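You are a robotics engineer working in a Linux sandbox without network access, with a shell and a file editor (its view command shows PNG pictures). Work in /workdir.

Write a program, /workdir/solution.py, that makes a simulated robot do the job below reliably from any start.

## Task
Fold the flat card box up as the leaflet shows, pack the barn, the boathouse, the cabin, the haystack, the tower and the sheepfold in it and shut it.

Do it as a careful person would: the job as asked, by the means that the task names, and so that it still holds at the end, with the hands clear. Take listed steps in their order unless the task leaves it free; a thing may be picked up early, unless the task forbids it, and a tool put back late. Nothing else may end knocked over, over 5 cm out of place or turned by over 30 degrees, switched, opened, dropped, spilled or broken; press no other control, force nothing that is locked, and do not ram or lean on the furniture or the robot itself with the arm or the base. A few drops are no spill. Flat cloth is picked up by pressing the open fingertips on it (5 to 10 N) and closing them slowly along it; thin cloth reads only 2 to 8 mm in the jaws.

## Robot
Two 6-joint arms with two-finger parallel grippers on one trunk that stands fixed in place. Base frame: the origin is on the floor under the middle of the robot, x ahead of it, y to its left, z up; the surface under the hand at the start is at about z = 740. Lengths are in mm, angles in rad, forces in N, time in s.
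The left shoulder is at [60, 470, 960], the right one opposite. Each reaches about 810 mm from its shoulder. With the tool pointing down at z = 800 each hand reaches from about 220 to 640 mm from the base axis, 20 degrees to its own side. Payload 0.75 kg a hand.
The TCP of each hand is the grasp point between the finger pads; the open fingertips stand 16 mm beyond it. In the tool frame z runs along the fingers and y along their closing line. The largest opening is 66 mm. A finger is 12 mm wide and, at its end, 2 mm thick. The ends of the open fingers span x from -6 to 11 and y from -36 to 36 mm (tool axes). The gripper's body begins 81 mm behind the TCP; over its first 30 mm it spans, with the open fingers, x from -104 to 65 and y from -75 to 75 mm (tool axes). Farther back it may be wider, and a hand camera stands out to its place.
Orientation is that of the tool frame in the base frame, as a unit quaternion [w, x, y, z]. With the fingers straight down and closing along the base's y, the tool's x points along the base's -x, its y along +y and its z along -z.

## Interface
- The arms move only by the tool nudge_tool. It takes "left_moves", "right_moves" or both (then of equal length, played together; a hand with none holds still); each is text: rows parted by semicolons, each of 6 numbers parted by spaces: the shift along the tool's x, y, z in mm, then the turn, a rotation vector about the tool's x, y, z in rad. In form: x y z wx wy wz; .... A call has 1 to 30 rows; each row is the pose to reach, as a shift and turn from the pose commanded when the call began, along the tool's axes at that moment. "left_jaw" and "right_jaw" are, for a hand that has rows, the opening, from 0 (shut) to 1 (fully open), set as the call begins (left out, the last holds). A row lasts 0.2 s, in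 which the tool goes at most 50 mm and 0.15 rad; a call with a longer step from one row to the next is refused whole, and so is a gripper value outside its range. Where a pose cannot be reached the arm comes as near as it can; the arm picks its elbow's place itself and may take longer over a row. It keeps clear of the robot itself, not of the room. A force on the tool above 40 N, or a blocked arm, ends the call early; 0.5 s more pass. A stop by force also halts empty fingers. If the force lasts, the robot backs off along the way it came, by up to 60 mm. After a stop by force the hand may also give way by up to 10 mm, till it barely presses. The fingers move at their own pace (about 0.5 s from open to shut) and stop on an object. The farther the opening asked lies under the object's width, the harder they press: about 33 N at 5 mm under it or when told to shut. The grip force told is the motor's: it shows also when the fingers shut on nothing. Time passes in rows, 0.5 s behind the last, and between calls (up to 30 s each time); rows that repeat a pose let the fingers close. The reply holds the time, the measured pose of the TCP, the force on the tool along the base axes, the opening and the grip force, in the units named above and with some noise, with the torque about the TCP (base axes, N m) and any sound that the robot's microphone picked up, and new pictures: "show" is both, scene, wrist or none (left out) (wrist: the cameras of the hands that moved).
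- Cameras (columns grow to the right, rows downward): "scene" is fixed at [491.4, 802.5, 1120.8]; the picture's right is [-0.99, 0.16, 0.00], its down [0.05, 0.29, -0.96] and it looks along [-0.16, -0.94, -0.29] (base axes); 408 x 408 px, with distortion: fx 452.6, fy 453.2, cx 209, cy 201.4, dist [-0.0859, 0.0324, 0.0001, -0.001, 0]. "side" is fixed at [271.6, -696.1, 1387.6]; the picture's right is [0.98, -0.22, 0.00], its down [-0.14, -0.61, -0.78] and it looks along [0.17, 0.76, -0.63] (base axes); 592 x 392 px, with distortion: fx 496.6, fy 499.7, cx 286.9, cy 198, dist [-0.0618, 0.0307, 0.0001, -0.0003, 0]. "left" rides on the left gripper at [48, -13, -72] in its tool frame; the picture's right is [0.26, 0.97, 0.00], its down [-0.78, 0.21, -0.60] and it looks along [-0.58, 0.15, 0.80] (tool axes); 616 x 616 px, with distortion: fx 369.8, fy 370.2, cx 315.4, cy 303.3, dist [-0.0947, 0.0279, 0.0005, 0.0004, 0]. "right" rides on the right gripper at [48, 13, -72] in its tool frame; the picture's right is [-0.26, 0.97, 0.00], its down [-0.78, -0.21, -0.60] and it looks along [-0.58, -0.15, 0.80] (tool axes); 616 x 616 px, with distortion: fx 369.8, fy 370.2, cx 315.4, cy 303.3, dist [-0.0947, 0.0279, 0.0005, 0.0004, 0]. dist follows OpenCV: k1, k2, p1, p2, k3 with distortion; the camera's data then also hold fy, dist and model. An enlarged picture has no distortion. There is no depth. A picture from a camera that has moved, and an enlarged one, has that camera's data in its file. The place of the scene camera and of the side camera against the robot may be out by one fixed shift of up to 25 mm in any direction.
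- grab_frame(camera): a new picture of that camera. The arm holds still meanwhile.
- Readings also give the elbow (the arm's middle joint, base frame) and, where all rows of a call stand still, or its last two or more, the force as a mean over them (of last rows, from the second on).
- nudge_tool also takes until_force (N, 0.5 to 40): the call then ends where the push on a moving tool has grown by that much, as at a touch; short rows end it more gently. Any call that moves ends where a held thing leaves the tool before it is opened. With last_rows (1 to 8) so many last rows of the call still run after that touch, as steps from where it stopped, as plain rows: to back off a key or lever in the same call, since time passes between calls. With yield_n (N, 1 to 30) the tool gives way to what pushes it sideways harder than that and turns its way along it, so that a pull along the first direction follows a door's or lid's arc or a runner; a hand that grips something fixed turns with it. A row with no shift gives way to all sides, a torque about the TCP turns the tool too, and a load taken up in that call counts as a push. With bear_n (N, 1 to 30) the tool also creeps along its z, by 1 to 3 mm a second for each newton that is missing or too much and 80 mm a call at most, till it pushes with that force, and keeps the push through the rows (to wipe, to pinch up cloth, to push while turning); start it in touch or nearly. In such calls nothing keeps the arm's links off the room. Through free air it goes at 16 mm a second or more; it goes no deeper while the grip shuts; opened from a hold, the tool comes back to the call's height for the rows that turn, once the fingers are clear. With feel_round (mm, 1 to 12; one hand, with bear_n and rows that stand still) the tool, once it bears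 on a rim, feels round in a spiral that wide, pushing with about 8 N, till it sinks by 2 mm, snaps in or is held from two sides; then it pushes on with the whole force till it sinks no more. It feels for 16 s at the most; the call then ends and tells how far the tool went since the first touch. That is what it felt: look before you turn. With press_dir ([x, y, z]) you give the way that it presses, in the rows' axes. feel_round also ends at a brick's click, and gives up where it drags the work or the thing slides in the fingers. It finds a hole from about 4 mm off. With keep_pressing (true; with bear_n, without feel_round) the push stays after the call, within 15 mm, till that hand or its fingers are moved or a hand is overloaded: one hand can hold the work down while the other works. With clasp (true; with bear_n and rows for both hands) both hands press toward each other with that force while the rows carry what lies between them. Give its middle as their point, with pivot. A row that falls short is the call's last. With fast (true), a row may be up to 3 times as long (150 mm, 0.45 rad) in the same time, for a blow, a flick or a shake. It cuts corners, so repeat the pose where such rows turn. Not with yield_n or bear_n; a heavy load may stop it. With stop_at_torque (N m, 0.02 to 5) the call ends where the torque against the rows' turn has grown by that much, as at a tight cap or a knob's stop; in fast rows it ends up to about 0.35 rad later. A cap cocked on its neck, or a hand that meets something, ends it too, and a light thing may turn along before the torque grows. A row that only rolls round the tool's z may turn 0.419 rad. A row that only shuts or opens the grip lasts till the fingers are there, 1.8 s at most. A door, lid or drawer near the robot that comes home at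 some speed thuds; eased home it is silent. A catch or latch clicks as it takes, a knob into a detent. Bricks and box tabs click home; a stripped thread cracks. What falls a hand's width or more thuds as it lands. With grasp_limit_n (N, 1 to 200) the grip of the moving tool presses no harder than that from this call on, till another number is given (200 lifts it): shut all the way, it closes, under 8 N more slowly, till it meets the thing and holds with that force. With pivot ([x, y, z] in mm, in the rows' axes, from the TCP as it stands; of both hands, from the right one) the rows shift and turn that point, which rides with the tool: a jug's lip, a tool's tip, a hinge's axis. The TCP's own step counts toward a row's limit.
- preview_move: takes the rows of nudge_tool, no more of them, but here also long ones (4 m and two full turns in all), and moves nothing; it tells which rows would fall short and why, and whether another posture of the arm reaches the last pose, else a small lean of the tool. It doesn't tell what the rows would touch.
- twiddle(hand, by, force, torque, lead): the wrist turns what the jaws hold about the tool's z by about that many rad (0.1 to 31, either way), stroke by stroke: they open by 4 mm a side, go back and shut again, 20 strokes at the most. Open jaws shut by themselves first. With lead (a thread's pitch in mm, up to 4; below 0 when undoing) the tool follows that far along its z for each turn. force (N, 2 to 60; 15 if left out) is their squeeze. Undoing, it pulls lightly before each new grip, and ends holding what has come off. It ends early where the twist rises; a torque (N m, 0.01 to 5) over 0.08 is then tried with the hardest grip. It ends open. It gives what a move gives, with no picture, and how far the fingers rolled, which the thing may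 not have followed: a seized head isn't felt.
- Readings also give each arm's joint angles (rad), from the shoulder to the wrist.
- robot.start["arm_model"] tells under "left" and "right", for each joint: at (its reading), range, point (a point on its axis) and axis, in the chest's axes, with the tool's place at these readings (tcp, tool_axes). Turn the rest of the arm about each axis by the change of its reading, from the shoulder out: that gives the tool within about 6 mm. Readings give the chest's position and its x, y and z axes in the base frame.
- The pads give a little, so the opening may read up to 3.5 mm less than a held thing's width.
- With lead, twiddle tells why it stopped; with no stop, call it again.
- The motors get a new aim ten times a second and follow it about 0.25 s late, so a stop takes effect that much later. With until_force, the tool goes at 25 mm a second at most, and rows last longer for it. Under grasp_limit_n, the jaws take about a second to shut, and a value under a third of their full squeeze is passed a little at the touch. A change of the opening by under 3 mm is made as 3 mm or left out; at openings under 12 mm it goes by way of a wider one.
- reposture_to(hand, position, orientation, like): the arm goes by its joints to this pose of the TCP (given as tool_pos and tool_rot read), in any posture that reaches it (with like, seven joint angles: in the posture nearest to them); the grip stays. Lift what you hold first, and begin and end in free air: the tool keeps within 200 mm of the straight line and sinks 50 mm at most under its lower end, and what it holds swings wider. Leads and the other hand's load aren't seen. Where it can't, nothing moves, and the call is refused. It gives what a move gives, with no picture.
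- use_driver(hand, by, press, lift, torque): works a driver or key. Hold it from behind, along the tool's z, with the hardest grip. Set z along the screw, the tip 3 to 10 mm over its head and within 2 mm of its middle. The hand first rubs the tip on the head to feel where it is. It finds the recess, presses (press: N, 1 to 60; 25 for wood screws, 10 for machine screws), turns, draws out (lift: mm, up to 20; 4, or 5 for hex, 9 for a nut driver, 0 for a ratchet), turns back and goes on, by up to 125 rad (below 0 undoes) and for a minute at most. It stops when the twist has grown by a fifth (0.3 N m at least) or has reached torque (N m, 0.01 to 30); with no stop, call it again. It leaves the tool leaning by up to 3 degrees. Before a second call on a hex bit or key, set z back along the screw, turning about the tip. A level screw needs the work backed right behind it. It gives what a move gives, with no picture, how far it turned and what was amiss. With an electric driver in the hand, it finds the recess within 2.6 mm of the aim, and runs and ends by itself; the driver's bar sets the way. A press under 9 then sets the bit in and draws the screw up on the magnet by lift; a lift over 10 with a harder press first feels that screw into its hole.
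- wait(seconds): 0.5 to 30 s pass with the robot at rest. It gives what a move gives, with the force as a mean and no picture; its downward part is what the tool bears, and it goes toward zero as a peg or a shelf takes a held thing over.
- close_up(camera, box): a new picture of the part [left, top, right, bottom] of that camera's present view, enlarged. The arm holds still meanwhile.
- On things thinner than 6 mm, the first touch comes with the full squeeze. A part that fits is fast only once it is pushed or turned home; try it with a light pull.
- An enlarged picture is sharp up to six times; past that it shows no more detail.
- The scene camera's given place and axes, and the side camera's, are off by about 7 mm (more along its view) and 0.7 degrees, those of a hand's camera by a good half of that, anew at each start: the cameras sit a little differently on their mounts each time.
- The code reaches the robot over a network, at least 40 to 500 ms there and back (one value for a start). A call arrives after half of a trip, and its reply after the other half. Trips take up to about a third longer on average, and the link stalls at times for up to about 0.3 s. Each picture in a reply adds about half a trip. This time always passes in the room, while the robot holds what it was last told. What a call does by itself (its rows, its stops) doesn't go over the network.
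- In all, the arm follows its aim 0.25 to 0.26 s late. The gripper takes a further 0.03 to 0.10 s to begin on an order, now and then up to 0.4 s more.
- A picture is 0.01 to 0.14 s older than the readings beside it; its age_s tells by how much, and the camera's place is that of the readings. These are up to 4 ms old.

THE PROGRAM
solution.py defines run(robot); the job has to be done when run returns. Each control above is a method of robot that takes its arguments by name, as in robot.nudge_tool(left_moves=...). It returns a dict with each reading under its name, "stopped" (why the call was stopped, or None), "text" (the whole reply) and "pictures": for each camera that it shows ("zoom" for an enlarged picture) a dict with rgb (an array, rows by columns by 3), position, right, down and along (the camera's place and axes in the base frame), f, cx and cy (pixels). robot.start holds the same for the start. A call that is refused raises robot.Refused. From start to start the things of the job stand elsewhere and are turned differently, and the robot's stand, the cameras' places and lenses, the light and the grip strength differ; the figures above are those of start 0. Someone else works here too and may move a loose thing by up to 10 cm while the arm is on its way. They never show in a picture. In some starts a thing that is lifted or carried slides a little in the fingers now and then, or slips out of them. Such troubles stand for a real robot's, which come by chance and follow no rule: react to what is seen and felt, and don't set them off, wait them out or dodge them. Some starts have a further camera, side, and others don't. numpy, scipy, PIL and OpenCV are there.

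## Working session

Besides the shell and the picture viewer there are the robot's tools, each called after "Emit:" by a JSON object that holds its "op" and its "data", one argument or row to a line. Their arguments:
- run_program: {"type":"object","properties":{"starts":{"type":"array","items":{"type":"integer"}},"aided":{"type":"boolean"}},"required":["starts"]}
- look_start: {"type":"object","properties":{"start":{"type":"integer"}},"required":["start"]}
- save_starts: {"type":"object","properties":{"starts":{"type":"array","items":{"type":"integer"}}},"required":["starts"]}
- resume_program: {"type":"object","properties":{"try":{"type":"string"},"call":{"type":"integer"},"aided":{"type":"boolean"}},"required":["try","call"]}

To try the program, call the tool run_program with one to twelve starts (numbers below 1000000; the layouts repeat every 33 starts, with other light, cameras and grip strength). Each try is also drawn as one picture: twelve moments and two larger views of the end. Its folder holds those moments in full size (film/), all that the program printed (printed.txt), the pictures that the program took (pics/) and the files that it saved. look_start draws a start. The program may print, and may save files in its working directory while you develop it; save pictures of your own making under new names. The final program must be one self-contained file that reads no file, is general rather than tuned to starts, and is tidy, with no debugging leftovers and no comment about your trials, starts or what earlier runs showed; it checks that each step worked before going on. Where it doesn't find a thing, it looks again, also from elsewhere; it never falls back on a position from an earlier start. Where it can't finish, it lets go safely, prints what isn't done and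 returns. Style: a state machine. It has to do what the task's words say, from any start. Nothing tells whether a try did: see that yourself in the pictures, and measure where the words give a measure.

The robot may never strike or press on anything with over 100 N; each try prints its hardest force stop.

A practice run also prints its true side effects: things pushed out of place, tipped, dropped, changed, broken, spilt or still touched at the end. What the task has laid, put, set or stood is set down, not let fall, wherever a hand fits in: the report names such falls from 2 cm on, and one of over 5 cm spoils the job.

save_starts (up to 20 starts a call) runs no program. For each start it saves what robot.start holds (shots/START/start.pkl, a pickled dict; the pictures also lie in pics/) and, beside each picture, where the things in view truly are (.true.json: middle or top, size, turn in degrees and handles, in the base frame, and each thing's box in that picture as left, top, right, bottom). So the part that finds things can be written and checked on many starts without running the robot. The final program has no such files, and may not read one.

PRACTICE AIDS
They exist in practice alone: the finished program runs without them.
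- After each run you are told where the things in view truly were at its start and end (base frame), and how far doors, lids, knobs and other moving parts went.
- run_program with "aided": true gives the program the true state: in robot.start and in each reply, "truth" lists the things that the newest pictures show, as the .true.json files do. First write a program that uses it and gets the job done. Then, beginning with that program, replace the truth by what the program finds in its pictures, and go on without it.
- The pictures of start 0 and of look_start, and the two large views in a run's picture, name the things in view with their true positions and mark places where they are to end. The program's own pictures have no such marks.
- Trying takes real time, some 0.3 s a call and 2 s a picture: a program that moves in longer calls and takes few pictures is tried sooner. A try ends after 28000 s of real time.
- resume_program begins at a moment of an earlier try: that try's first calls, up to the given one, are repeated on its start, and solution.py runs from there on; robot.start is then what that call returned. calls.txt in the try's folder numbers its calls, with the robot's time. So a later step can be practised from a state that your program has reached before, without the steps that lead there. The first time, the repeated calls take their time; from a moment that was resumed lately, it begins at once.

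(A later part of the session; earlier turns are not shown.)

```bash
cd /workdir; ls; ls fin tools; wc -l fin/*; cat mk2.sh
```

```text
__pycache__
dev
fin
mk.sh
mk2.sh
o.sh
pics
runs
shots
solution.py
start0
tools
v
fin:
a_geom.py
b_arm.py
c_box.py
d_see.py
e_fold.py
g1.py
h_job.py
z_dev.py

tools:
clear.py
common.py
dry.py
dry2.py
flatfit.py
lay.pkl
mont.py
off.py
push.py
rec.py
srch.py
  137 fin/a_geom.py
  256 fin/b_arm.py
  124 fin/c_box.py
  273 fin/d_see.py
  360 fin/e_fold.py
   20 fin/g1.py
  190 fin/h_job.py
   67 fin/z_dev.py
 1427 total
#!/bin/bash
cd /workdir; out=""; for f in "$@"; do out="$out $(ls fin/$f*.py | head -1)"; done; cat $out > solution.py; python3 -m py_compile solution.py
```

```bash
cd /workdir; cat fin/a_geom.py fin/b_arm.py
```

```text
"""Fold a flat postal box, pack six model buildings in it and shut it.

Lengths are in mm and angles in degrees, apart from joint angles (rad).  The box frame has its
origin under the middle of the box's floor, y towards the lid and z up.
"""
from collections import namedtuple

import cv2
import numpy as np
from scipy.spatial import cKDTree
from scipy.spatial.transform import Rotation

HANDS = ("left", "right")
TABLE_Z = 740.0
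X, Y, Z = np.eye(3)
NO_FORCE = np.zeros(3)


class Trouble(Exception):
    """A step cannot go on as planned."""


# ------------------------------------------------------------------------------------ geometry

def vec(*values):
    return np.array(values, float)


def unit(v):
    v = np.asarray(v, float)
    return v / np.maximum(np.linalg.norm(v, axis=-1, keepdims=True), 1e-9)


def cos(degrees):
    return np.cos(np.radians(degrees))


def sin(degrees):
    return np.sin(np.radians(degrees))


def angle_of(x, y):
    return np.degrees(np.arctan2(y, x))


def rotation(rotvec):
    return cv2.Rodrigues(np.asarray(rotvec, float))[0]


def rotvec_of(matrix):
    return Rotation.from_matrix(matrix).as_rotvec()


def turn(axis, degrees):
    return rotation(axis * np.radians(degrees))


def pose(rot=np.eye(3), position=(0, 0, 0)):
    matrix = np.eye(4)
    matrix[:3, :3] = rot
    matrix[:3, 3] = position
    return matrix


def shift(x, y, z):
    return pose(position=(x, y, z))


def on_table(x, y, yaw):
    return pose(turn(Z, yaw), (x, y, TABLE_Z))


def yaw_of(p):
    return angle_of(p[0, 0], p[1, 0])


def inverse(p):
    return pose(p[:3, :3].T, -p[:3, :3].T @ p[:3, 3])


def apply(p, points):
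    return np.asarray(points, float) @ p[:3, :3].T + p[:3, 3]


def twist(v):
    """The pose of a small motion: three turns (degrees), then three shifts."""
    return pose(rotation(np.radians(v[:3])), v[3:6])


def twist_of(p):
    return np.r_[np.degrees(rotvec_of(p[:3, :3])), p[:3, 3]]


def blend(a, b, share):
    rot = a[:3, :3] @ rotation(share * rotvec_of(a[:3, :3].T @ b[:3, :3]))
    return pose(rot, a[:3, 3] + share * (b[:3, 3] - a[:3, 3]))


def gap(a, b):
    """Distance (mm) and angle (rad) between two poses."""
    return np.linalg.norm(a[:3, 3] - b[:3, 3]), np.linalg.norm(rotvec_of(a[:3, :3].T @ b[:3, :3]))


def tool(fingers, camera_side):
    """Tool orientation from the way the fingers point and the side its camera is on."""
    z = unit(fingers)
    x = unit(np.asarray(camera_side, float) - z * (z @ camera_side))
    return np.column_stack([x, np.cross(z, x), z])


def lean(towards_x, towards_y):
    """Straight down, with the fingertips swung so many degrees towards +x and +y."""
    return unit([np.tan(np.radians(towards_x)), np.tan(np.radians(towards_y)), -1])


def in_xy(degrees):
    return vec(cos(degrees), sin(degrees), 0)


def in_yz(degrees):
    return vec(0, cos(degrees), sin(degrees))



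def robust_step(misses, start, prior, spread, scale):
    """One Gauss-Newton step from start towards no misses and the prior; misses beyond scale count less.

    Returns the new values and their information matrix.
    """
    now = misses(start)
    slopes = np.column_stack([(misses(start + 1e-3 * way) - now) / 1e-3 for way in np.eye(len(start))])
    step = np.zeros(len(start))
    for widening in (4, 2, 1, 1, 1):
        weighted = slopes.T / (1 + ((now + slopes @ step) / (scale * widening)) ** 2)
        information = weighted @ slopes + np.diag(spread ** -2.0)
        step = -np.linalg.solve(information, weighted @ now + (start - prior) / spread ** 2)
    return start + step, information

# ---------------------------------------------------------------------------------------- arms

JOINTS = [0, 1, 3, 4, 5, 6]
UPPER_ARM, ELBOW_BEND = np.hypot(60, 300), np.arctan2(60, 300)
FOREARM, WRIST_TO_TCP, WRIST_REACH = 300.0, 199.8, 603.0
OPEN = 66.0
JOINT_STIFFNESS = vec(127, 260, 230, 40, 130, 15)      # N m / rad


def fingertip(finger=0, width=0.0):
    """A fingertip in the tool frame; finger is +1 or -1 along y, 0 for the middle."""
    return vec(2.5, finger * width / 2, 16)


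def tip_at(rot, point, finger=0, width=0.0):
    return pose(rot, np.asarray(point, float) - rot @ fingertip(finger, width))


def finger_towards(rot, direction):
    return 1 if rot[:, 1] @ direction > 0 else -1


class Arm:
    """Kinematics of one arm, what has been learnt of its errors, and its present aim."""

    def __init__(self, name, start):
        model = start["arm_model"][name]
        self.name = name
        self.sign = np.sign(model["axis"][0][2])
        self.limits = np.array(model["range"])[JOINTS] + [0.03, -0.03]
        self.shoulder = vec(60, -470 * self.sign, 960)
        self.take(start)
        self.given_mount = inverse(self.reading) @ camera_pose(start["pictures"][name])
        self.set_errors(np.zeros(18))
        self.drift = np.zeros(6)        # the way each joint moved last, -1 to 1
        self.grey = None                # how its camera shows the colour of the table
        self.stand_still()

    def set_errors(self, errors):
        """Offsets of the six joints' readings, a twist of the camera's mount, and one of the arm's base."""
        self.errors = errors
        self.offset = np.radians(errors[:6])
        self.mount = self.given_mount @ twist(errors[6:12])
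        self.base = shift(*self.shoulder) @ twist(errors[12:]) @ shift(*-self.shoulder)

    def take(self, reply):
        w, x, y, z = reply[self.name + "_tool_rot"]
        self.reading = pose(Rotation.from_quat([x, y, z, w]).as_matrix(), reply[self.name + "_tool_pos"])
        self.joints = self.solve(self.reading)[0]
        self.width = reply[self.name + "_gripper_width"]

    def stand_still(self):
        self.command, self.aim, self.push = self.reading, self.joints, NO_FORCE

    def true_pose(self, joints):
        return self.base @ self.chain(joints + self.offset)[0]

    def chain(self, q):
        """Tool pose, joint axes and points on them."""
        base = rotation(Z * self.sign * q[0])
        elbow = self.shoulder + UPPER_ARM * (base @ rotation(Y * (q[1] + ELBOW_BEND)))[:, 2]
        fore = base @ rotation(Y * (q[1] + q[2]))
        wrist = elbow + FOREARM * fore[:, 2]
        rolled = fore @ rotation(Z * self.sign * q[3])
        rot = rolled @ rotation(Y * q[4]) @ rotation(Z * self.sign * q[5])
        axes = np.array([Z * self.sign, base[:, 1], base[:, 1],
                         self.sign * fore[:, 2], rolled[:, 1], self.sign * rot[:, 2]])
        points = np.array([self.shoulder, self.shoulder, elbow, wrist, wrist, wrist])
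        return pose(rot, wrist + WRIST_TO_TCP * rot[:, 2]), axes, points

    def solve(self, goal):
        """Joint angles for a tool pose, and the distance from the shoulder to the wrist."""
        v = goal[:3, 3] - WRIST_TO_TCP * goal[:3, 2] - self.shoulder
        span = np.linalg.norm(v)
        bend = np.arccos(np.clip((span ** 2 - UPPER_ARM ** 2 - FOREARM ** 2) / (2 * UPPER_ARM * FOREARM), -1, 1))
        pitch = (np.arctan2(np.hypot(v[0], v[1]), v[2]) - ELBOW_BEND
                 - np.arctan2(FOREARM * np.sin(bend), UPPER_ARM + FOREARM * np.cos(bend)))
        heading = np.arctan2(v[1], v[0])
        w = (rotation(Z * heading) @ rotation(Y * (pitch + bend + ELBOW_BEND))).T @ goal[:3, :3]
        return vec(self.sign * heading, pitch, bend + ELBOW_BEND, self.sign * np.arctan2(w[1, 2], w[0, 2]),
                   np.arccos(np.clip(w[2, 2], -1, 1)), self.sign * np.arctan2(w[2, 1], -w[2, 0])), span

    def reach(self, goal):
        """Joint readings for a true tool pose, and the room (about mm) left to the arm's limits."""
        q, span = self.solve(inverse(self.base) @ goal)
        q = q - self.offset
        inside = np.minimum(q - self.limits[:, 0], self.limits[:, 1] - q).min()
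        return q, min(WRIST_REACH - span, 200 * inside)

    def commands(self, goals, pushes, frozen):
        """Poses to command so that the soft, sticky joints end at the goals, pushing as asked."""
        solved = [self.reach(goal) for goal in goals]
        if min(room for _, room in solved) < -2:
            raise Trouble(f"the {self.name} arm cannot reach")
        out = []
        for (q, _), push in zip(solved, pushes):
            if not frozen:
                self.drift = np.clip(self.drift + (q - self.aim) / np.radians(0.08), -1, 1)
            self.aim, self.push = q, push
            tcp, axes, points = self.chain(q + self.offset)
            give = np.cross(axes, tcp[:3, 3] - points) @ push / 1000 / JOINT_STIFFNESS
            out.append(self.chain(q + self.lag(tcp, points) + give)[0])
        return out

    def lag(self, tcp, points):
        """How far friction keeps each joint behind its command; the shoulder's grows with the reach."""
        lever = np.linalg.norm((0.5 * (tcp[:3, 3] + points[3]) - self.shoulder)[:2])
        raising = np.clip(1.25 + (lever - 430) * 0.0058, 1.0, 2.2)
        friction = vec(0.17, (raising + 0.7) / 2, 0.47, 0.28, 0.3, 0.33)
        return np.radians(vec(0, (0.7 - raising) / 2, 0, 0, 0, 0) + friction * self.drift)


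def camera_pose(picture):
    u, _, vt = np.linalg.svd(np.column_stack([picture["right"], picture["down"], picture["along"]]))
    return pose(u @ vt, picture["position"])


class Rig:
    """Both arms.  Poses and forces are given in the frame `self.frame`."""

    def __init__(self, robot):
        self.robot = robot
        self.arms = {hand: Arm(hand, robot.start) for hand in HANDS}
        self.frame = np.eye(4)
        self.clicks = 0

    def call(self, name, **arguments):
        try:
            reply = getattr(self.robot, name)(**arguments)
        except self.robot.Refused as refusal:
            raise Trouble(f"{name} was refused: {refusal}") from None
        for arm in self.arms.values():
            arm.take(reply)
        self.clicks += reply.get("text", "").count("click")
        return reply

    def wait(self, seconds):
        self.call("wait", seconds=seconds)

    def pose(self, hand):
        """Where the tool is."""
        arm = self.arms[hand]
        return inverse(self.frame) @ arm.true_pose(arm.joints)

    def aim(self, hand):
        """Where the tool was last sent."""
        arm = self.arms[hand]
        return inverse(self.frame) @ arm.true_pose(arm.aim)

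    def tip(self, hand, finger=0):
        return apply(self.pose(hand), fingertip(finger, self.arms[hand].width))

    def play(self, commands, jaws, **options):
        """Send commanded poses, a row each; returns why the robot stopped, if it did."""
        count = len(next(iter(commands.values())))
        for first in range(0, count, 30):
            arguments = dict(options)
            for hand, poses in commands.items():
                back = inverse(self.arms[hand].command)
                steps = [back @ p for p in poses[first:first + 30]]
                arguments[hand + "_moves"] = ";".join(
                    "%.2f %.2f %.2f %.4f %.4f %.4f" % (*s[:3, 3], *rotvec_of(s[:3, :3])) for s in steps)
                if hand in jaws and first == 0:
                    arguments[hand + "_jaw"] = float(np.clip(jaws[hand] / OPEN, 0, 1))
            reply = self.call("nudge_tool", **arguments)
            for hand, poses in commands.items():
                self.arms[hand].command = poses[first:first + 30][-1]
            if reply.get("stopped"):
                return reply["stopped"]
        return None

    def rows(self, commands):
        """The commands with rows put in wherever a step is longer than the robot allows."""
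        last = {hand: self.arms[hand].command for hand in commands}
        out = {hand: [] for hand in commands}
        for row in zip(*commands.values()):
            gaps = np.array([gap(last[hand], p) for hand, p in zip(commands, row)])
            count = max(1, int(np.ceil((gaps / [48, 0.145]).max())))
            for hand, p in zip(commands, row):
                out[hand] += [blend(last[hand], p, (i + 1) / count) for i in range(count)]
                last[hand] = p
        return out

    def move_both(self, ways, jaws=None, step=20.0, swing=0.1, rest=0, frozen=False, **options):
        """Move hands together through poses or (pose, force) pairs, `step` mm and `swing` rad a row."""
        goals, pushes = {hand: [] for hand in ways}, {hand: [] for hand in ways}
        now = {hand: (self.frame @ self.aim(hand), self.arms[hand].push) for hand in ways}
        for way in zip(*ways.values()):
            way = [w if isinstance(w, tuple) else (w, NO_FORCE) for w in way]
            then = {hand: (self.frame @ p, self.frame[:3, :3] @ f) for hand, (p, f) in zip(ways, way)}
            sizes = np.array([(*gap(now[h][0], then[h][0]), np.linalg.norm(then[h][1] - now[h][1])) for h in ways])
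            count = max(1, int(np.ceil((sizes / [step, swing, 3.0]).max())))
            for hand in ways:
                (p0, f0), (p1, f1) = now[hand], then[hand]
                for share in np.arange(1, count + 1) / count:
                    goals[hand].append(blend(p0, p1, share))
                    pushes[hand].append(f0 + share * (f1 - f0))
            now = then
        commands = {hand: self.arms[hand].commands(goals[hand], pushes[hand], frozen) for hand in ways}
        commands = self.rows({hand: poses + poses[-1:] * rest for hand, poses in commands.items()})
        stopped = self.play(commands, jaws or {}, **options)
        if stopped:
            self.after_stop(ways)
        return stopped

    def after_stop(self, moved):
        """A stop makes the measured poses the commanded ones; a hand that was pressing presses again."""
        for hand, arm in self.arms.items():
            wanted = arm.command
            if hand in moved or not arm.push.any():
                arm.stand_still()
            else:
                arm.command = arm.reading
                self.play({hand: [blend(arm.reading, wanted, share) for share in (0.25, 0.5, 0.75, 1)]}, {})

    def move(self, hand, *ways, jaw=None, **options):
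        """One hand.  Springy card that shifts between the jaws stops the call: it is then finished."""
        stopped = self.move_both({hand: ways}, {} if jaw is None else {hand: jaw}, **options)
        if stopped and "held thing" in stopped:
            self.move_both({hand: ways[-1:]}, **options)
        return stopped

    def rise(self, hand, height):
        """Stop pushing, then go straight up till the fingertips are at least that high."""
        here = self.aim(hand)
        ways = [shift(0, 0, max(0, height - self.tip(hand)[2])) @ here]
        if self.arms[hand].push.any():
            ways.insert(0, self.pose(hand))
        self.move(hand, *ways, step=30)

    def travel(self, goals, jaws=None):
        """Through free air, joint by joint, no lower than the lower end of the way."""
        ways = {}
        for hand, goal in goals.items():
            arm = self.arms[hand]
            end = arm.reach(self.frame @ goal)[0]
            poses = [arm.true_pose(arm.aim + share * (end - arm.aim)) for share in np.linspace(0, 1, 7)]
            lowest = min(poses[0][2, 3], poses[-1][2, 3])
            raised = [shift(0, 0, max(0, lowest - p[2, 3])) @ p for p in poses[1:-1]]
            ways[hand] = [inverse(self.frame) @ (r if arm.reach(r)[1] > 5 else p)
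                          for r, p in zip(raised, poses[1:-1])] + [goal]
        if self.move_both(ways, jaws, step=44, swing=0.14):
            raise Trouble("a hand met something on its way")

    def viewpoint(self, hand, rot, target, distance):
        """The tool pose from which the camera sees the target clear of the fingers."""
        mount = self.arms[hand].mount
        sight = unit(mount[:3, 2] - 0.4 * mount[:3, 1])
        return pose(rot, np.asarray(target, float) - rot @ (mount[:3, 3] + distance * sight))

    def photograph(self, views):
        """Take the hands to their views, each (orientation, target, distance), for a picture each."""
        self.travel({hand: self.viewpoint(hand, *view) for hand, view in views.items()}, dict.fromkeys(views, OPEN))
        reply = self.call("nudge_tool", show="wrist", **{hand + "_moves": "0 0 0 0 0 0" for hand in views})
        return [Picture(reply["pictures"][hand], self.arms[hand]) for hand in views]
```

```bash
cd /workdir; cat fin/c_box.py fin/d_see.py
```

```text
# ------------------------------------------------------------------------------------- the box

CARD = 3.0


def mirrored(outline):
    return [(-x, y) for x, y in outline][::-1]


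def symmetric(half):
    return half + mirrored(half)


SIDE = [(81.5, -73.4), (130.5, -73.4), (130.5, 73.4), (81.5, 73.4)]
FRONT_EAR = [(84.8, -73.4), (84.8, -132.8), (118.6, -132.8), (128.6, -112.7), (128.6, -73.4)]
BACK_EAR = [(84.8, 73.4), (128.6, 73.4), (128.6, 110.2), (118.5, 130.2), (84.8, 130.2)]
WING = [(77, 132.4), (87.1, 134.8), (98.1, 144), (108.8, 159.3), (118, 177.5), (118, 246.7), (77, 263)]
SLOT = [(26, -72), (26, -67.3), (62, -67.3), (62, -72)]

# panel: (the panel it hangs on, a point of the crease, the crease's axis, outline), all as laid flat
PANELS = {
    "floor": (None, (0, 0), X, symmetric([(81.5, -76.5), (81.5, 76.5)])),
    "right side": ("floor", (81.5, 0), -Y, SIDE),
    "left side": ("floor", (-81.5, 0), Y, mirrored(SIDE)),
    "right front ear": ("right side", (0, -73.4), -X, FRONT_EAR),
    "left front ear": ("left side", (0, -73.4), -X, mirrored(FRONT_EAR)),
    "right back ear": ("right side", (0, 73.4), X, BACK_EAR),
    "left back ear": ("left side", (0, 73.4), X, mirrored(BACK_EAR)),
    "front wall": ("floor", (0, -76.5), -X, symmetric([(82.9, -125.6), (82.9, -82), (81.5, -76.5)])),
    "wall top": ("front wall", (0, -125.6), -X, symmetric([(78.7, -132.4), (78.7, -125.6)])),
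    "inner wall": ("wall top", (0, -132.4), -X,
                   symmetric([(26, -179), (28, -182), (59, -182), (61, -179), (75.9, -179), (78.7, -132.4)])),
    "back wall": ("floor", (0, 76.5), X, symmetric([(81.4, 76.5), (81.4, 125.7)])),
    "lid": ("back wall", (0, 125.7), X, symmetric([(77, 125.7), (77, 268.6)])),
    "right lid wing": ("lid", (77, 0), -Y, WING),
    "left lid wing": ("lid", (-77, 0), Y, mirrored(WING)),
    "lid flap": ("lid", (0, 268.6), X, symmetric([(72.7, 268.6), (60.5, 310.2)])),
}
PLAN_SCALE, PLAN_CORNER = 4, vec(-140, -190)


def draw_plan():
    """The flat blank as a picture of panel numbers, -1 where there is no card."""
    plan = np.full((510 * PLAN_SCALE, 280 * PLAN_SCALE), -1, np.int16)
    shapes = [(i, panel[3]) for i, panel in enumerate(PANELS.values())] + [(-1, SLOT), (-1, mirrored(SLOT))]
    for number, outline in shapes:
        cv2.fillPoly(plan, [np.round((np.array(outline) - PLAN_CORNER) * PLAN_SCALE).astype(np.int32)], number)
    return plan


PLAN = draw_plan()


def panel_at(points):
    cells = np.round((points[..., :2] - PLAN_CORNER) * PLAN_SCALE)
    cells = np.clip(cells, 0, np.array(PLAN.shape[::-1]) - 1).astype(int)
    return PLAN[cells[..., 1], cells[..., 0]]


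def sample_edges(spacing=3.0):
    """Points along the panels' edges at half thickness, their outward normals, and their panels."""
    points, normals, owners = [], [], []
    shapes = [(i, panel[3]) for i, panel in enumerate(PANELS.values())] + [(0, SLOT), (0, mirrored(SLOT))]
    for number, outline in shapes:
        corners = np.column_stack([outline, np.full(len(outline), CARD / 2)])
        for a, b in zip(corners, np.roll(corners, -1, axis=0)):
            count = int(np.linalg.norm(b - a) / spacing)
            for i in range(count if count > 1 else 0):
                points.append(a + (i + 0.5) / count * (b - a))
                normals.append(np.cross(unit(b - a), Z))
                owners.append(number)
    return np.array(points), np.array(normals), np.array(owners)


EDGE_POINTS, EDGE_NORMALS, EDGE_PANELS = sample_edges()
EDGE_IS_CUT = panel_at(EDGE_POINTS + EDGE_NORMALS) < 0
EDGE_IS_FLUTED = EDGE_IS_CUT & (np.abs(EDGE_NORMALS[:, 0]) > 0.5)
NUMBER = {name: i for i, name in enumerate(PANELS)}


class Box:
    """The box's place on the table (x, y, yaw) and the angles of its creases (0 is flat)."""

    def __init__(self, place, angles=None):
        self.place = np.array(place, float)
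        self.angles = np.zeros(len(PANELS)) if angles is None else np.array(angles, float)

    def __getitem__(self, name):
        return self.angles[NUMBER[name]]

    def folded(self, angles):
        box = Box(self.place, self.angles)
        for name, angle in angles.items():
            box.angles[NUMBER[name]] = angle
        return box

    def frame(self):
        return on_table(*self.place)

    def panel_poses(self):
        poses = []
        for (parent, (x, y), axis, _), angle in zip(PANELS.values(), self.angles):
            crease, rot = vec(x, y, CARD / 2), turn(axis, angle)
            poses.append(poses[NUMBER[parent]] @ pose(rot, crease - rot @ crease) if parent else self.frame())
        return np.array(poses)

    def edges(self):
        """Edge points, their outward normals and their panels' normals, in the base frame."""
        poses = self.panel_poses()[EDGE_PANELS]
        points = np.einsum("nij,nj->ni", poses[:, :3, :3], EDGE_POINTS) + poses[:, :3, 3]
        return points, np.einsum("nij,nj->ni", poses[:, :3, :3], EDGE_NORMALS), poses[:, :3, 2]

    def depths(self, eye, points):
        """How far from the eye the rays through the points meet card first; inf where they don't."""
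        rays = unit(points - eye)
        depths = np.full(len(points), np.inf)
        for number, panel in enumerate(self.panel_poses()):
            origin, ways = apply(inverse(panel), eye), rays @ panel[:3, :3]
            reach = (CARD / 2 - origin[2]) / np.where(np.abs(ways[:, 2]) < 1e-6, 1e-6, ways[:, 2])
            hit = (reach > 0) & (panel_at(origin + reach[:, None] * ways) == number)
            depths = np.where(hit, np.minimum(depths, reach), depths)
        return depths


# -------------------------------------------------------------------------------------- seeing

CARD_WARMTH = 0.40          # log(red / blue) of card, less that of the grey table


class Picture:
    """A hand camera's picture, split into brightness and two colour channels."""

    def __init__(self, data, arm):
        self.data, self.arm, self.joints = data, arm, arm.joints
        self.rgb = cv2.GaussianBlur(data["rgb"].astype(np.float32), (0, 0), 0.7)
        red, green, blue = np.log(self.rgb + 14).transpose(2, 0, 1)
        self.light, self.warm, self.green = green.copy(), red - blue, green - (red + blue) / 2
        dark = self.rgb[..., 0] < 0.42 * np.percentile(self.rgb[..., 0], 80)
        robot = cv2.morphologyEx(dark.astype(np.uint8), cv2.MORPH_OPEN, np.ones((11, 11)))
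        self.clear = cv2.erode(1 - robot, np.ones((11, 11)), borderValue=0).astype(np.float32)
        if arm.grey is None:
            arm.grey = self.table_colour()
        self.warm -= arm.grey[0]
        self.green -= arm.grey[1]
        self.tan = np.clip(self.warm / CARD_WARMTH, 0, 1)

    def table_colour(self):
        """The colour that is common in the picture and has card's colour common beside it."""
        usable = (self.clear > 0) & (self.rgb.max(axis=2) < 245)
        counts, bounds = np.histogram(self.warm[usable], np.arange(-0.6, 1.6, 0.01))
        counts = cv2.GaussianBlur(counts.astype(float), (0, 0), 3).ravel()
        step = round(100 * CARD_WARMTH)
        table = usable & (np.abs(self.warm - bounds[np.argmax(counts[:-step] * counts[step:])]) < 0.08)
        return np.median(self.warm[table]), np.median(self.green[table])

    def camera(self):
        return self.arm.true_pose(self.joints) @ self.arm.mount

    def project(self, points, camera=None):
        """Pixels of points; those behind the camera land outside the picture."""
        camera = self.camera() if camera is None else camera
        local = (np.asarray(points, float) - camera[:3, 3]) @ camera[:3, :3]
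        flat = local[..., :2] / np.maximum(local[..., 2:], 1e-3)
        x, y = np.moveaxis(np.clip(flat, -2, 2), -1, 0)
        k1, k2, p1, p2, _ = self.data["dist"]
        square = x * x + y * y
        radial = 1 + k1 * square + k2 * square ** 2
        u = x * radial + 2 * p1 * x * y + p2 * (square + 2 * x * x)
        v = y * radial + p1 * (square + 2 * y * y) + 2 * p2 * x * y
        return np.stack([self.data["f"] * u + self.data["cx"], self.data["fy"] * v + self.data["cy"]], axis=-1)

    def lines(self, camera, points, tangents, outwards):
        """Edge points in the picture, with the unit normals there that lead off the card."""
        pixels = self.project(points, camera)
        normals = unit(self.project(points + tangents, camera) - pixels)[:, ::-1] * [1, -1]
        way = np.sum(normals * (self.project(points + outwards, camera) - pixels), axis=1)
        return pixels, normals * np.where(way < 0, -1, 1)[:, None]

    def cardness(self):
        """1 on card, -1 on other things, 0 where the robot is in the way."""
        card = (np.abs(self.warm - CARD_WARMTH - 0.08) < 0.25) & (np.abs(self.green - 0.04) < 0.08)
        return (2 * card - 1).astype(np.float32) * self.clear


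def sample(image, pixels):
    if not pixels.size:
        return np.zeros(pixels.shape[:-1])
    flat = pixels.reshape(len(pixels), -1, 2).astype(np.float32)
    return cv2.remap(image, flat, None, cv2.INTER_LINEAR).reshape(pixels.shape[:-1])


def grid(xs, ys, z):
    x, y = np.meshgrid(xs, ys)
    return np.stack([x, y, np.full(x.shape, z)], axis=-1)


def profiles(image, pixels, normals, radius):
    """The image across each edge, in half pixels out to 4 beyond the radius, smoothed along the edge."""
    offsets = np.arange(-radius - 4, radius + 4.1, 0.5)
    across = pixels[:, None] + normals[:, None] * offsets[:, None]
    along = normals[:, None, ::-1] * [1, -1]
    return sum(sample(image, across + step * along) for step in (-3, 0, 3)) / 3


def drops(profile):
    return profile[:, 6:-10] - profile[:, 10:-6]


def peaks(responses, radius):
    """The offset and the height of each response's peak."""
    peak = responses[:, 1:-1].argmax(axis=1) + 1
    before, top, after = (responses[np.arange(len(peak)), peak + i] for i in (-1, 0, 1))
    between = np.clip(0.5 * (before - after) / np.minimum(before - 2 * top + after, -1e-6), -1, 1)
    return 0.5 * (peak + between) - radius, top


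def search_box(pictures, box, turns):
    """Rough place of the box: its shape, turned in these ways, is slid over the pictured table."""
    cell, half = 4.0, 360.0
    xs, ys = np.arange(-240, 960, cell), np.arange(-760, 700, cell)
    tables = [sample(p.cardness(), p.project(grid(xs, ys, TABLE_Z + CARD))) for p in pictures]
    best = (-np.inf, None)
    for yaw in box.place[2] + turns:
        poses = Box([*box.place[:2], yaw], box.angles).panel_poses()
        outlines = [apply(p, np.insert(panel[3], 2, CARD, axis=1)) for p, panel in zip(poses, PANELS.values())]
        scores = 0
        for picture, table in zip(pictures, tables):
            eye = picture.camera()[:3, 3]
            shape = np.zeros((int(2 * half / cell) + 1,) * 2, np.float32)
            for corners in outlines:
                cast = eye + (corners - eye) * (eye[2] - TABLE_Z - CARD) / np.maximum(eye[2] - corners[:, 2:], 20)
                cv2.fillPoly(shape, [np.round((cast[:, :2] - box.place[:2] + half) / cell).astype(np.int32)], 1)
            scores = scores + cv2.matchTemplate(table, 2 * shape - cv2.dilate(shape, np.ones((13, 13))), cv2.TM_CCORR)
        _, score, _, (column, row) = cv2.minMaxLoc(scores)
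        if score > best[0]:
            best = score, Box([xs[column] + half, ys[row] + half, yaw], box.angles)
    return best[1]


# ------------------------------------------------------------ learning the arms' errors

ERROR_SPREAD = vec(1.5, 0.6, 0.6, 4, 2, 2, 0.3, 0.3, 0.3, 3, 3, 3, 0.4, 0.4, 0.2, 4, 4, 1.5)


def fit_camera(picture, blank):
    """The camera's pose against the flat blank and the weights of a twist of it, or None."""
    camera = inverse(blank.frame()) @ picture.camera()
    points, outwards = EDGE_POINTS[EDGE_IS_CUT] + Z * CARD / 2, EDGE_NORMALS[EDGE_IS_CUT]
    rim = np.all([panel_at(points + reach * outwards) < 0 for reach in (4, 7, 10)], axis=0)
    tan = picture.rgb[..., 0] + 14 - np.exp(picture.arm.grey[0]) * (picture.rgb[..., 2] + 14)
    tan = np.where(picture.warm > 2.5 * CARD_WARMTH, 0, tan / np.percentile(tan, 90)).astype(np.float32)
    for radius in (24, 16, 10, 6, 4, 3, 2, 2):
        pixels, normals = picture.lines(camera, points, np.cross(outwards, Z), outwards)
        found, drop = peaks(drops(profiles(tan, pixels, normals, radius)), radius)
        targets = pixels + normals * found[:, None]
        visible = (sample(picture.clear, pixels) > 0.5) & (rim | (radius < 4))
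        good = visible & (sample(picture.clear, targets) > 0.5) & (drop > 0.15)
        if good.sum() < 40:
            return None
        facing = np.sum(unit(camera[:3, 3] - points) * outwards, axis=1) > 0.1
        weights = np.where(facing & (radius < 4), 0.4, 1.0)[good]

        def misses(v):
            moved = picture.project(points[good], camera @ twist(v))
            return np.sum((moved - targets[good]) * normals[good], axis=1) * weights

        step, information = robust_step(misses, np.zeros(6), 0, np.repeat([3, 12], 3), max(0.5, radius / 5))
        close = np.sum(np.abs(misses(step)) < 1)
        camera = camera @ twist(step)
    if close < 0.6 * visible.sum():
        return None
    spread = 2 * np.linalg.inv(information) + np.diag([0.04 ** 2] * 3 + [0.2 ** 2] * 3)
    return camera, np.linalg.inv(np.linalg.cholesky(spread))


def sight_blank(pictures, blank):
    """(picture, camera against the blank, weights) for each picture that shows the blank well."""
    fits = [(p, fit_camera(p, search_box([p], blank, np.arange(-9, 10, 3)))) for p in pictures]
    return [(p, *fit) for p, fit in fits if fit]


def calibrate(arms, series):
    """Fit both arms' errors to series of sightings, each of the blank lying in one place.

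    Returns the blank as it lay last, and for each hand the number of those sightings that agree.
    """
    def seen_place(picture, camera, _):
        frame = picture.camera() @ inverse(camera)
        return (*frame[:2, 3], yaw_of(frame))

    def misses(v):
        for arm, errors in zip(arms, v[:36].reshape(2, 18)):
            arm.set_errors(errors)
        return np.concatenate([weights @ twist_of(inverse(on_table(*place) @ camera) @ picture.camera())
                               for place, sightings in zip(v[36:].reshape(-1, 3), series)
                               for picture, camera, weights in sightings])

    places = np.ravel([np.median([seen_place(*s) for s in sightings], axis=0) for sightings in series])
    v = prior = np.r_[np.zeros(36), places]
    for scale in (200, 20, 6, 3, 2):
        v = robust_step(misses, v, prior, np.r_[ERROR_SPREAD, ERROR_SPREAD, np.full(len(places), 100)], scale)[0]
    errors = np.linalg.norm(misses(v).reshape(-1, 6), axis=1)[-len(series[-1]):]
    agreeing = [s[0].arm for s, error in zip(series[-1], errors) if error < 6]
    return Box(v[-3:]), [agreeing.count(arm) for arm in arms]


# ---------------------------------------------------------------------- following the box

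# which edge points, the offsets to their visible rims, where they were found, and how well (0 to 1)
Edges = namedtuple("Edges", "numbers rims pixels normals weights strength")


def find_edges(picture, box, radius):
    """Look for the edges that the box should show in a picture, within a radius (pixels).

    An edge shows as a step from card to table, as the dark band of the flutes, or as a step of shade.
    """
    camera = picture.camera()
    eye = camera[:3, 3]
    points, outwards, faces = box.edges()
    tangents, rays, distance = np.cross(outwards, faces), unit(points - eye), np.linalg.norm(points - eye, axis=1)
    across = unit(np.cross(tangents, rays))
    across *= np.where(np.sum(across * outwards, axis=1) < 0, -1, 1)[:, None]
    behind = box.depths(eye, points + 4 * across)
    outline = np.isinf(behind)
    fluted = ~outline & EDGE_IS_FLUTED & (np.sum(rays * outwards, axis=1) < -0.4)
    bent = np.abs(box.angles[EDGE_PANELS]) > 30
    shaded = ~outline & ~fluted & np.where(EDGE_IS_CUT, behind > distance + 10, bent)
    thickness = np.where(EDGE_IS_CUT, np.abs(np.sum(faces * across, axis=1)), outline) * ~fluted
    rims = across * (CARD / 2 * thickness)[:, None]
    pixels, normals = picture.lines(camera, points + rims, tangents, across)
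    unhidden = box.depths(eye, points - 0.5 * outwards) > distance - 5
    used = np.flatnonzero((outline | fluted | shaded) & unhidden & (sample(picture.clear, pixels) > 0.5))
    pixels, normals, outline, fluted = pixels[used], normals[used], outline[used, None], fluted[used, None]
    light = profiles(picture.light, pixels, normals, radius)
    band = np.minimum(light[:, 1:-15], light[:, 15:-1]) - light[:, 8:-8]
    responses = np.where(outline, drops(profiles(picture.tan, pixels, normals, radius)) / 0.4,
                         np.where(fluted, band / 0.15, np.abs(drops(light)) / 0.1))
    found, strength = peaks(responses, radius)
    targets = pixels + normals * found[:, None]
    weights = np.where(outline | fluted, 1, 0.4).ravel() * sample(picture.clear, targets)
    return Edges(used, rims[used], targets, normals, weights, np.clip(strength, 0, 1))


def support(pictures, box, radius=2):
    """The weight of the box's edges that the pictures bear out, and of all that should show."""
    found = [find_edges(p, box, radius) for p in pictures]
    return sum(e.weights @ e.strength for e in found), sum(e.weights.sum() for e in found)


def refine_box(pictures, box, radii):
    """Fit the box's place and all creases that have been bent to the edges in the pictures."""
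    free = np.flatnonzero(box.angles)
    cameras = [p.camera() for p in pictures]

    def box_of(v):
        changed = Box(v[:3])
        changed.angles[free] = v[3:]
        return changed

    def misses(v):
        points = box_of(v).edges()[0]
        return np.concatenate([[0]] + [
            np.sum((picture.project(points[e.numbers] + e.rims, camera) - e.pixels) * e.normals, axis=1)
            * e.weights * (e.strength > 0.4) for picture, camera, e in zip(pictures, cameras, found)])

    v = prior = np.r_[box.place, box.angles[free]]
    for radius in radii:
        found = [find_edges(p, box_of(v), radius) for p in pictures]
        v = robust_step(misses, v, prior, np.r_[20, 20, 10, np.full(len(free), 3)], max(0.6, radius / 5))[0]
    return box_of(v)


def fit_box(pictures, box, doubts):
    """Fit the box to the pictures; doubts gives, for some creases, the range to try throughout."""
    def merit(trial):
        borne, due = support(pictures, trial, 3)
        return borne - 0.4 * due

    box = refine_box(pictures, box, (14, 9, 5))
    for name, (low, high) in list(doubts.items()) * 2:
        box = max([box] + [box.folded({name: a}) for a in np.arange(low, high, 5)], key=merit)
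    box = refine_box(pictures, box, (5, 3, 2))
    borne, due = support(pictures, box)
    return box, borne / (due + 30)


def locate_box(pictures, expected, doubts):
    """The box as the pictures show it, wherever on the table it now is; None if they don't."""
    box, quality = fit_box(pictures, expected, doubts)
    if quality < 0.65:
        moved = search_box(pictures, expected, np.arange(-48, 49, 4))
        moved = search_box(pictures, moved, np.arange(-6, 7, 2))
        box, quality = max((box, quality), fit_box(pictures, moved, doubts), key=lambda fit: fit[1])
    return box if quality > 0.5 else None
```

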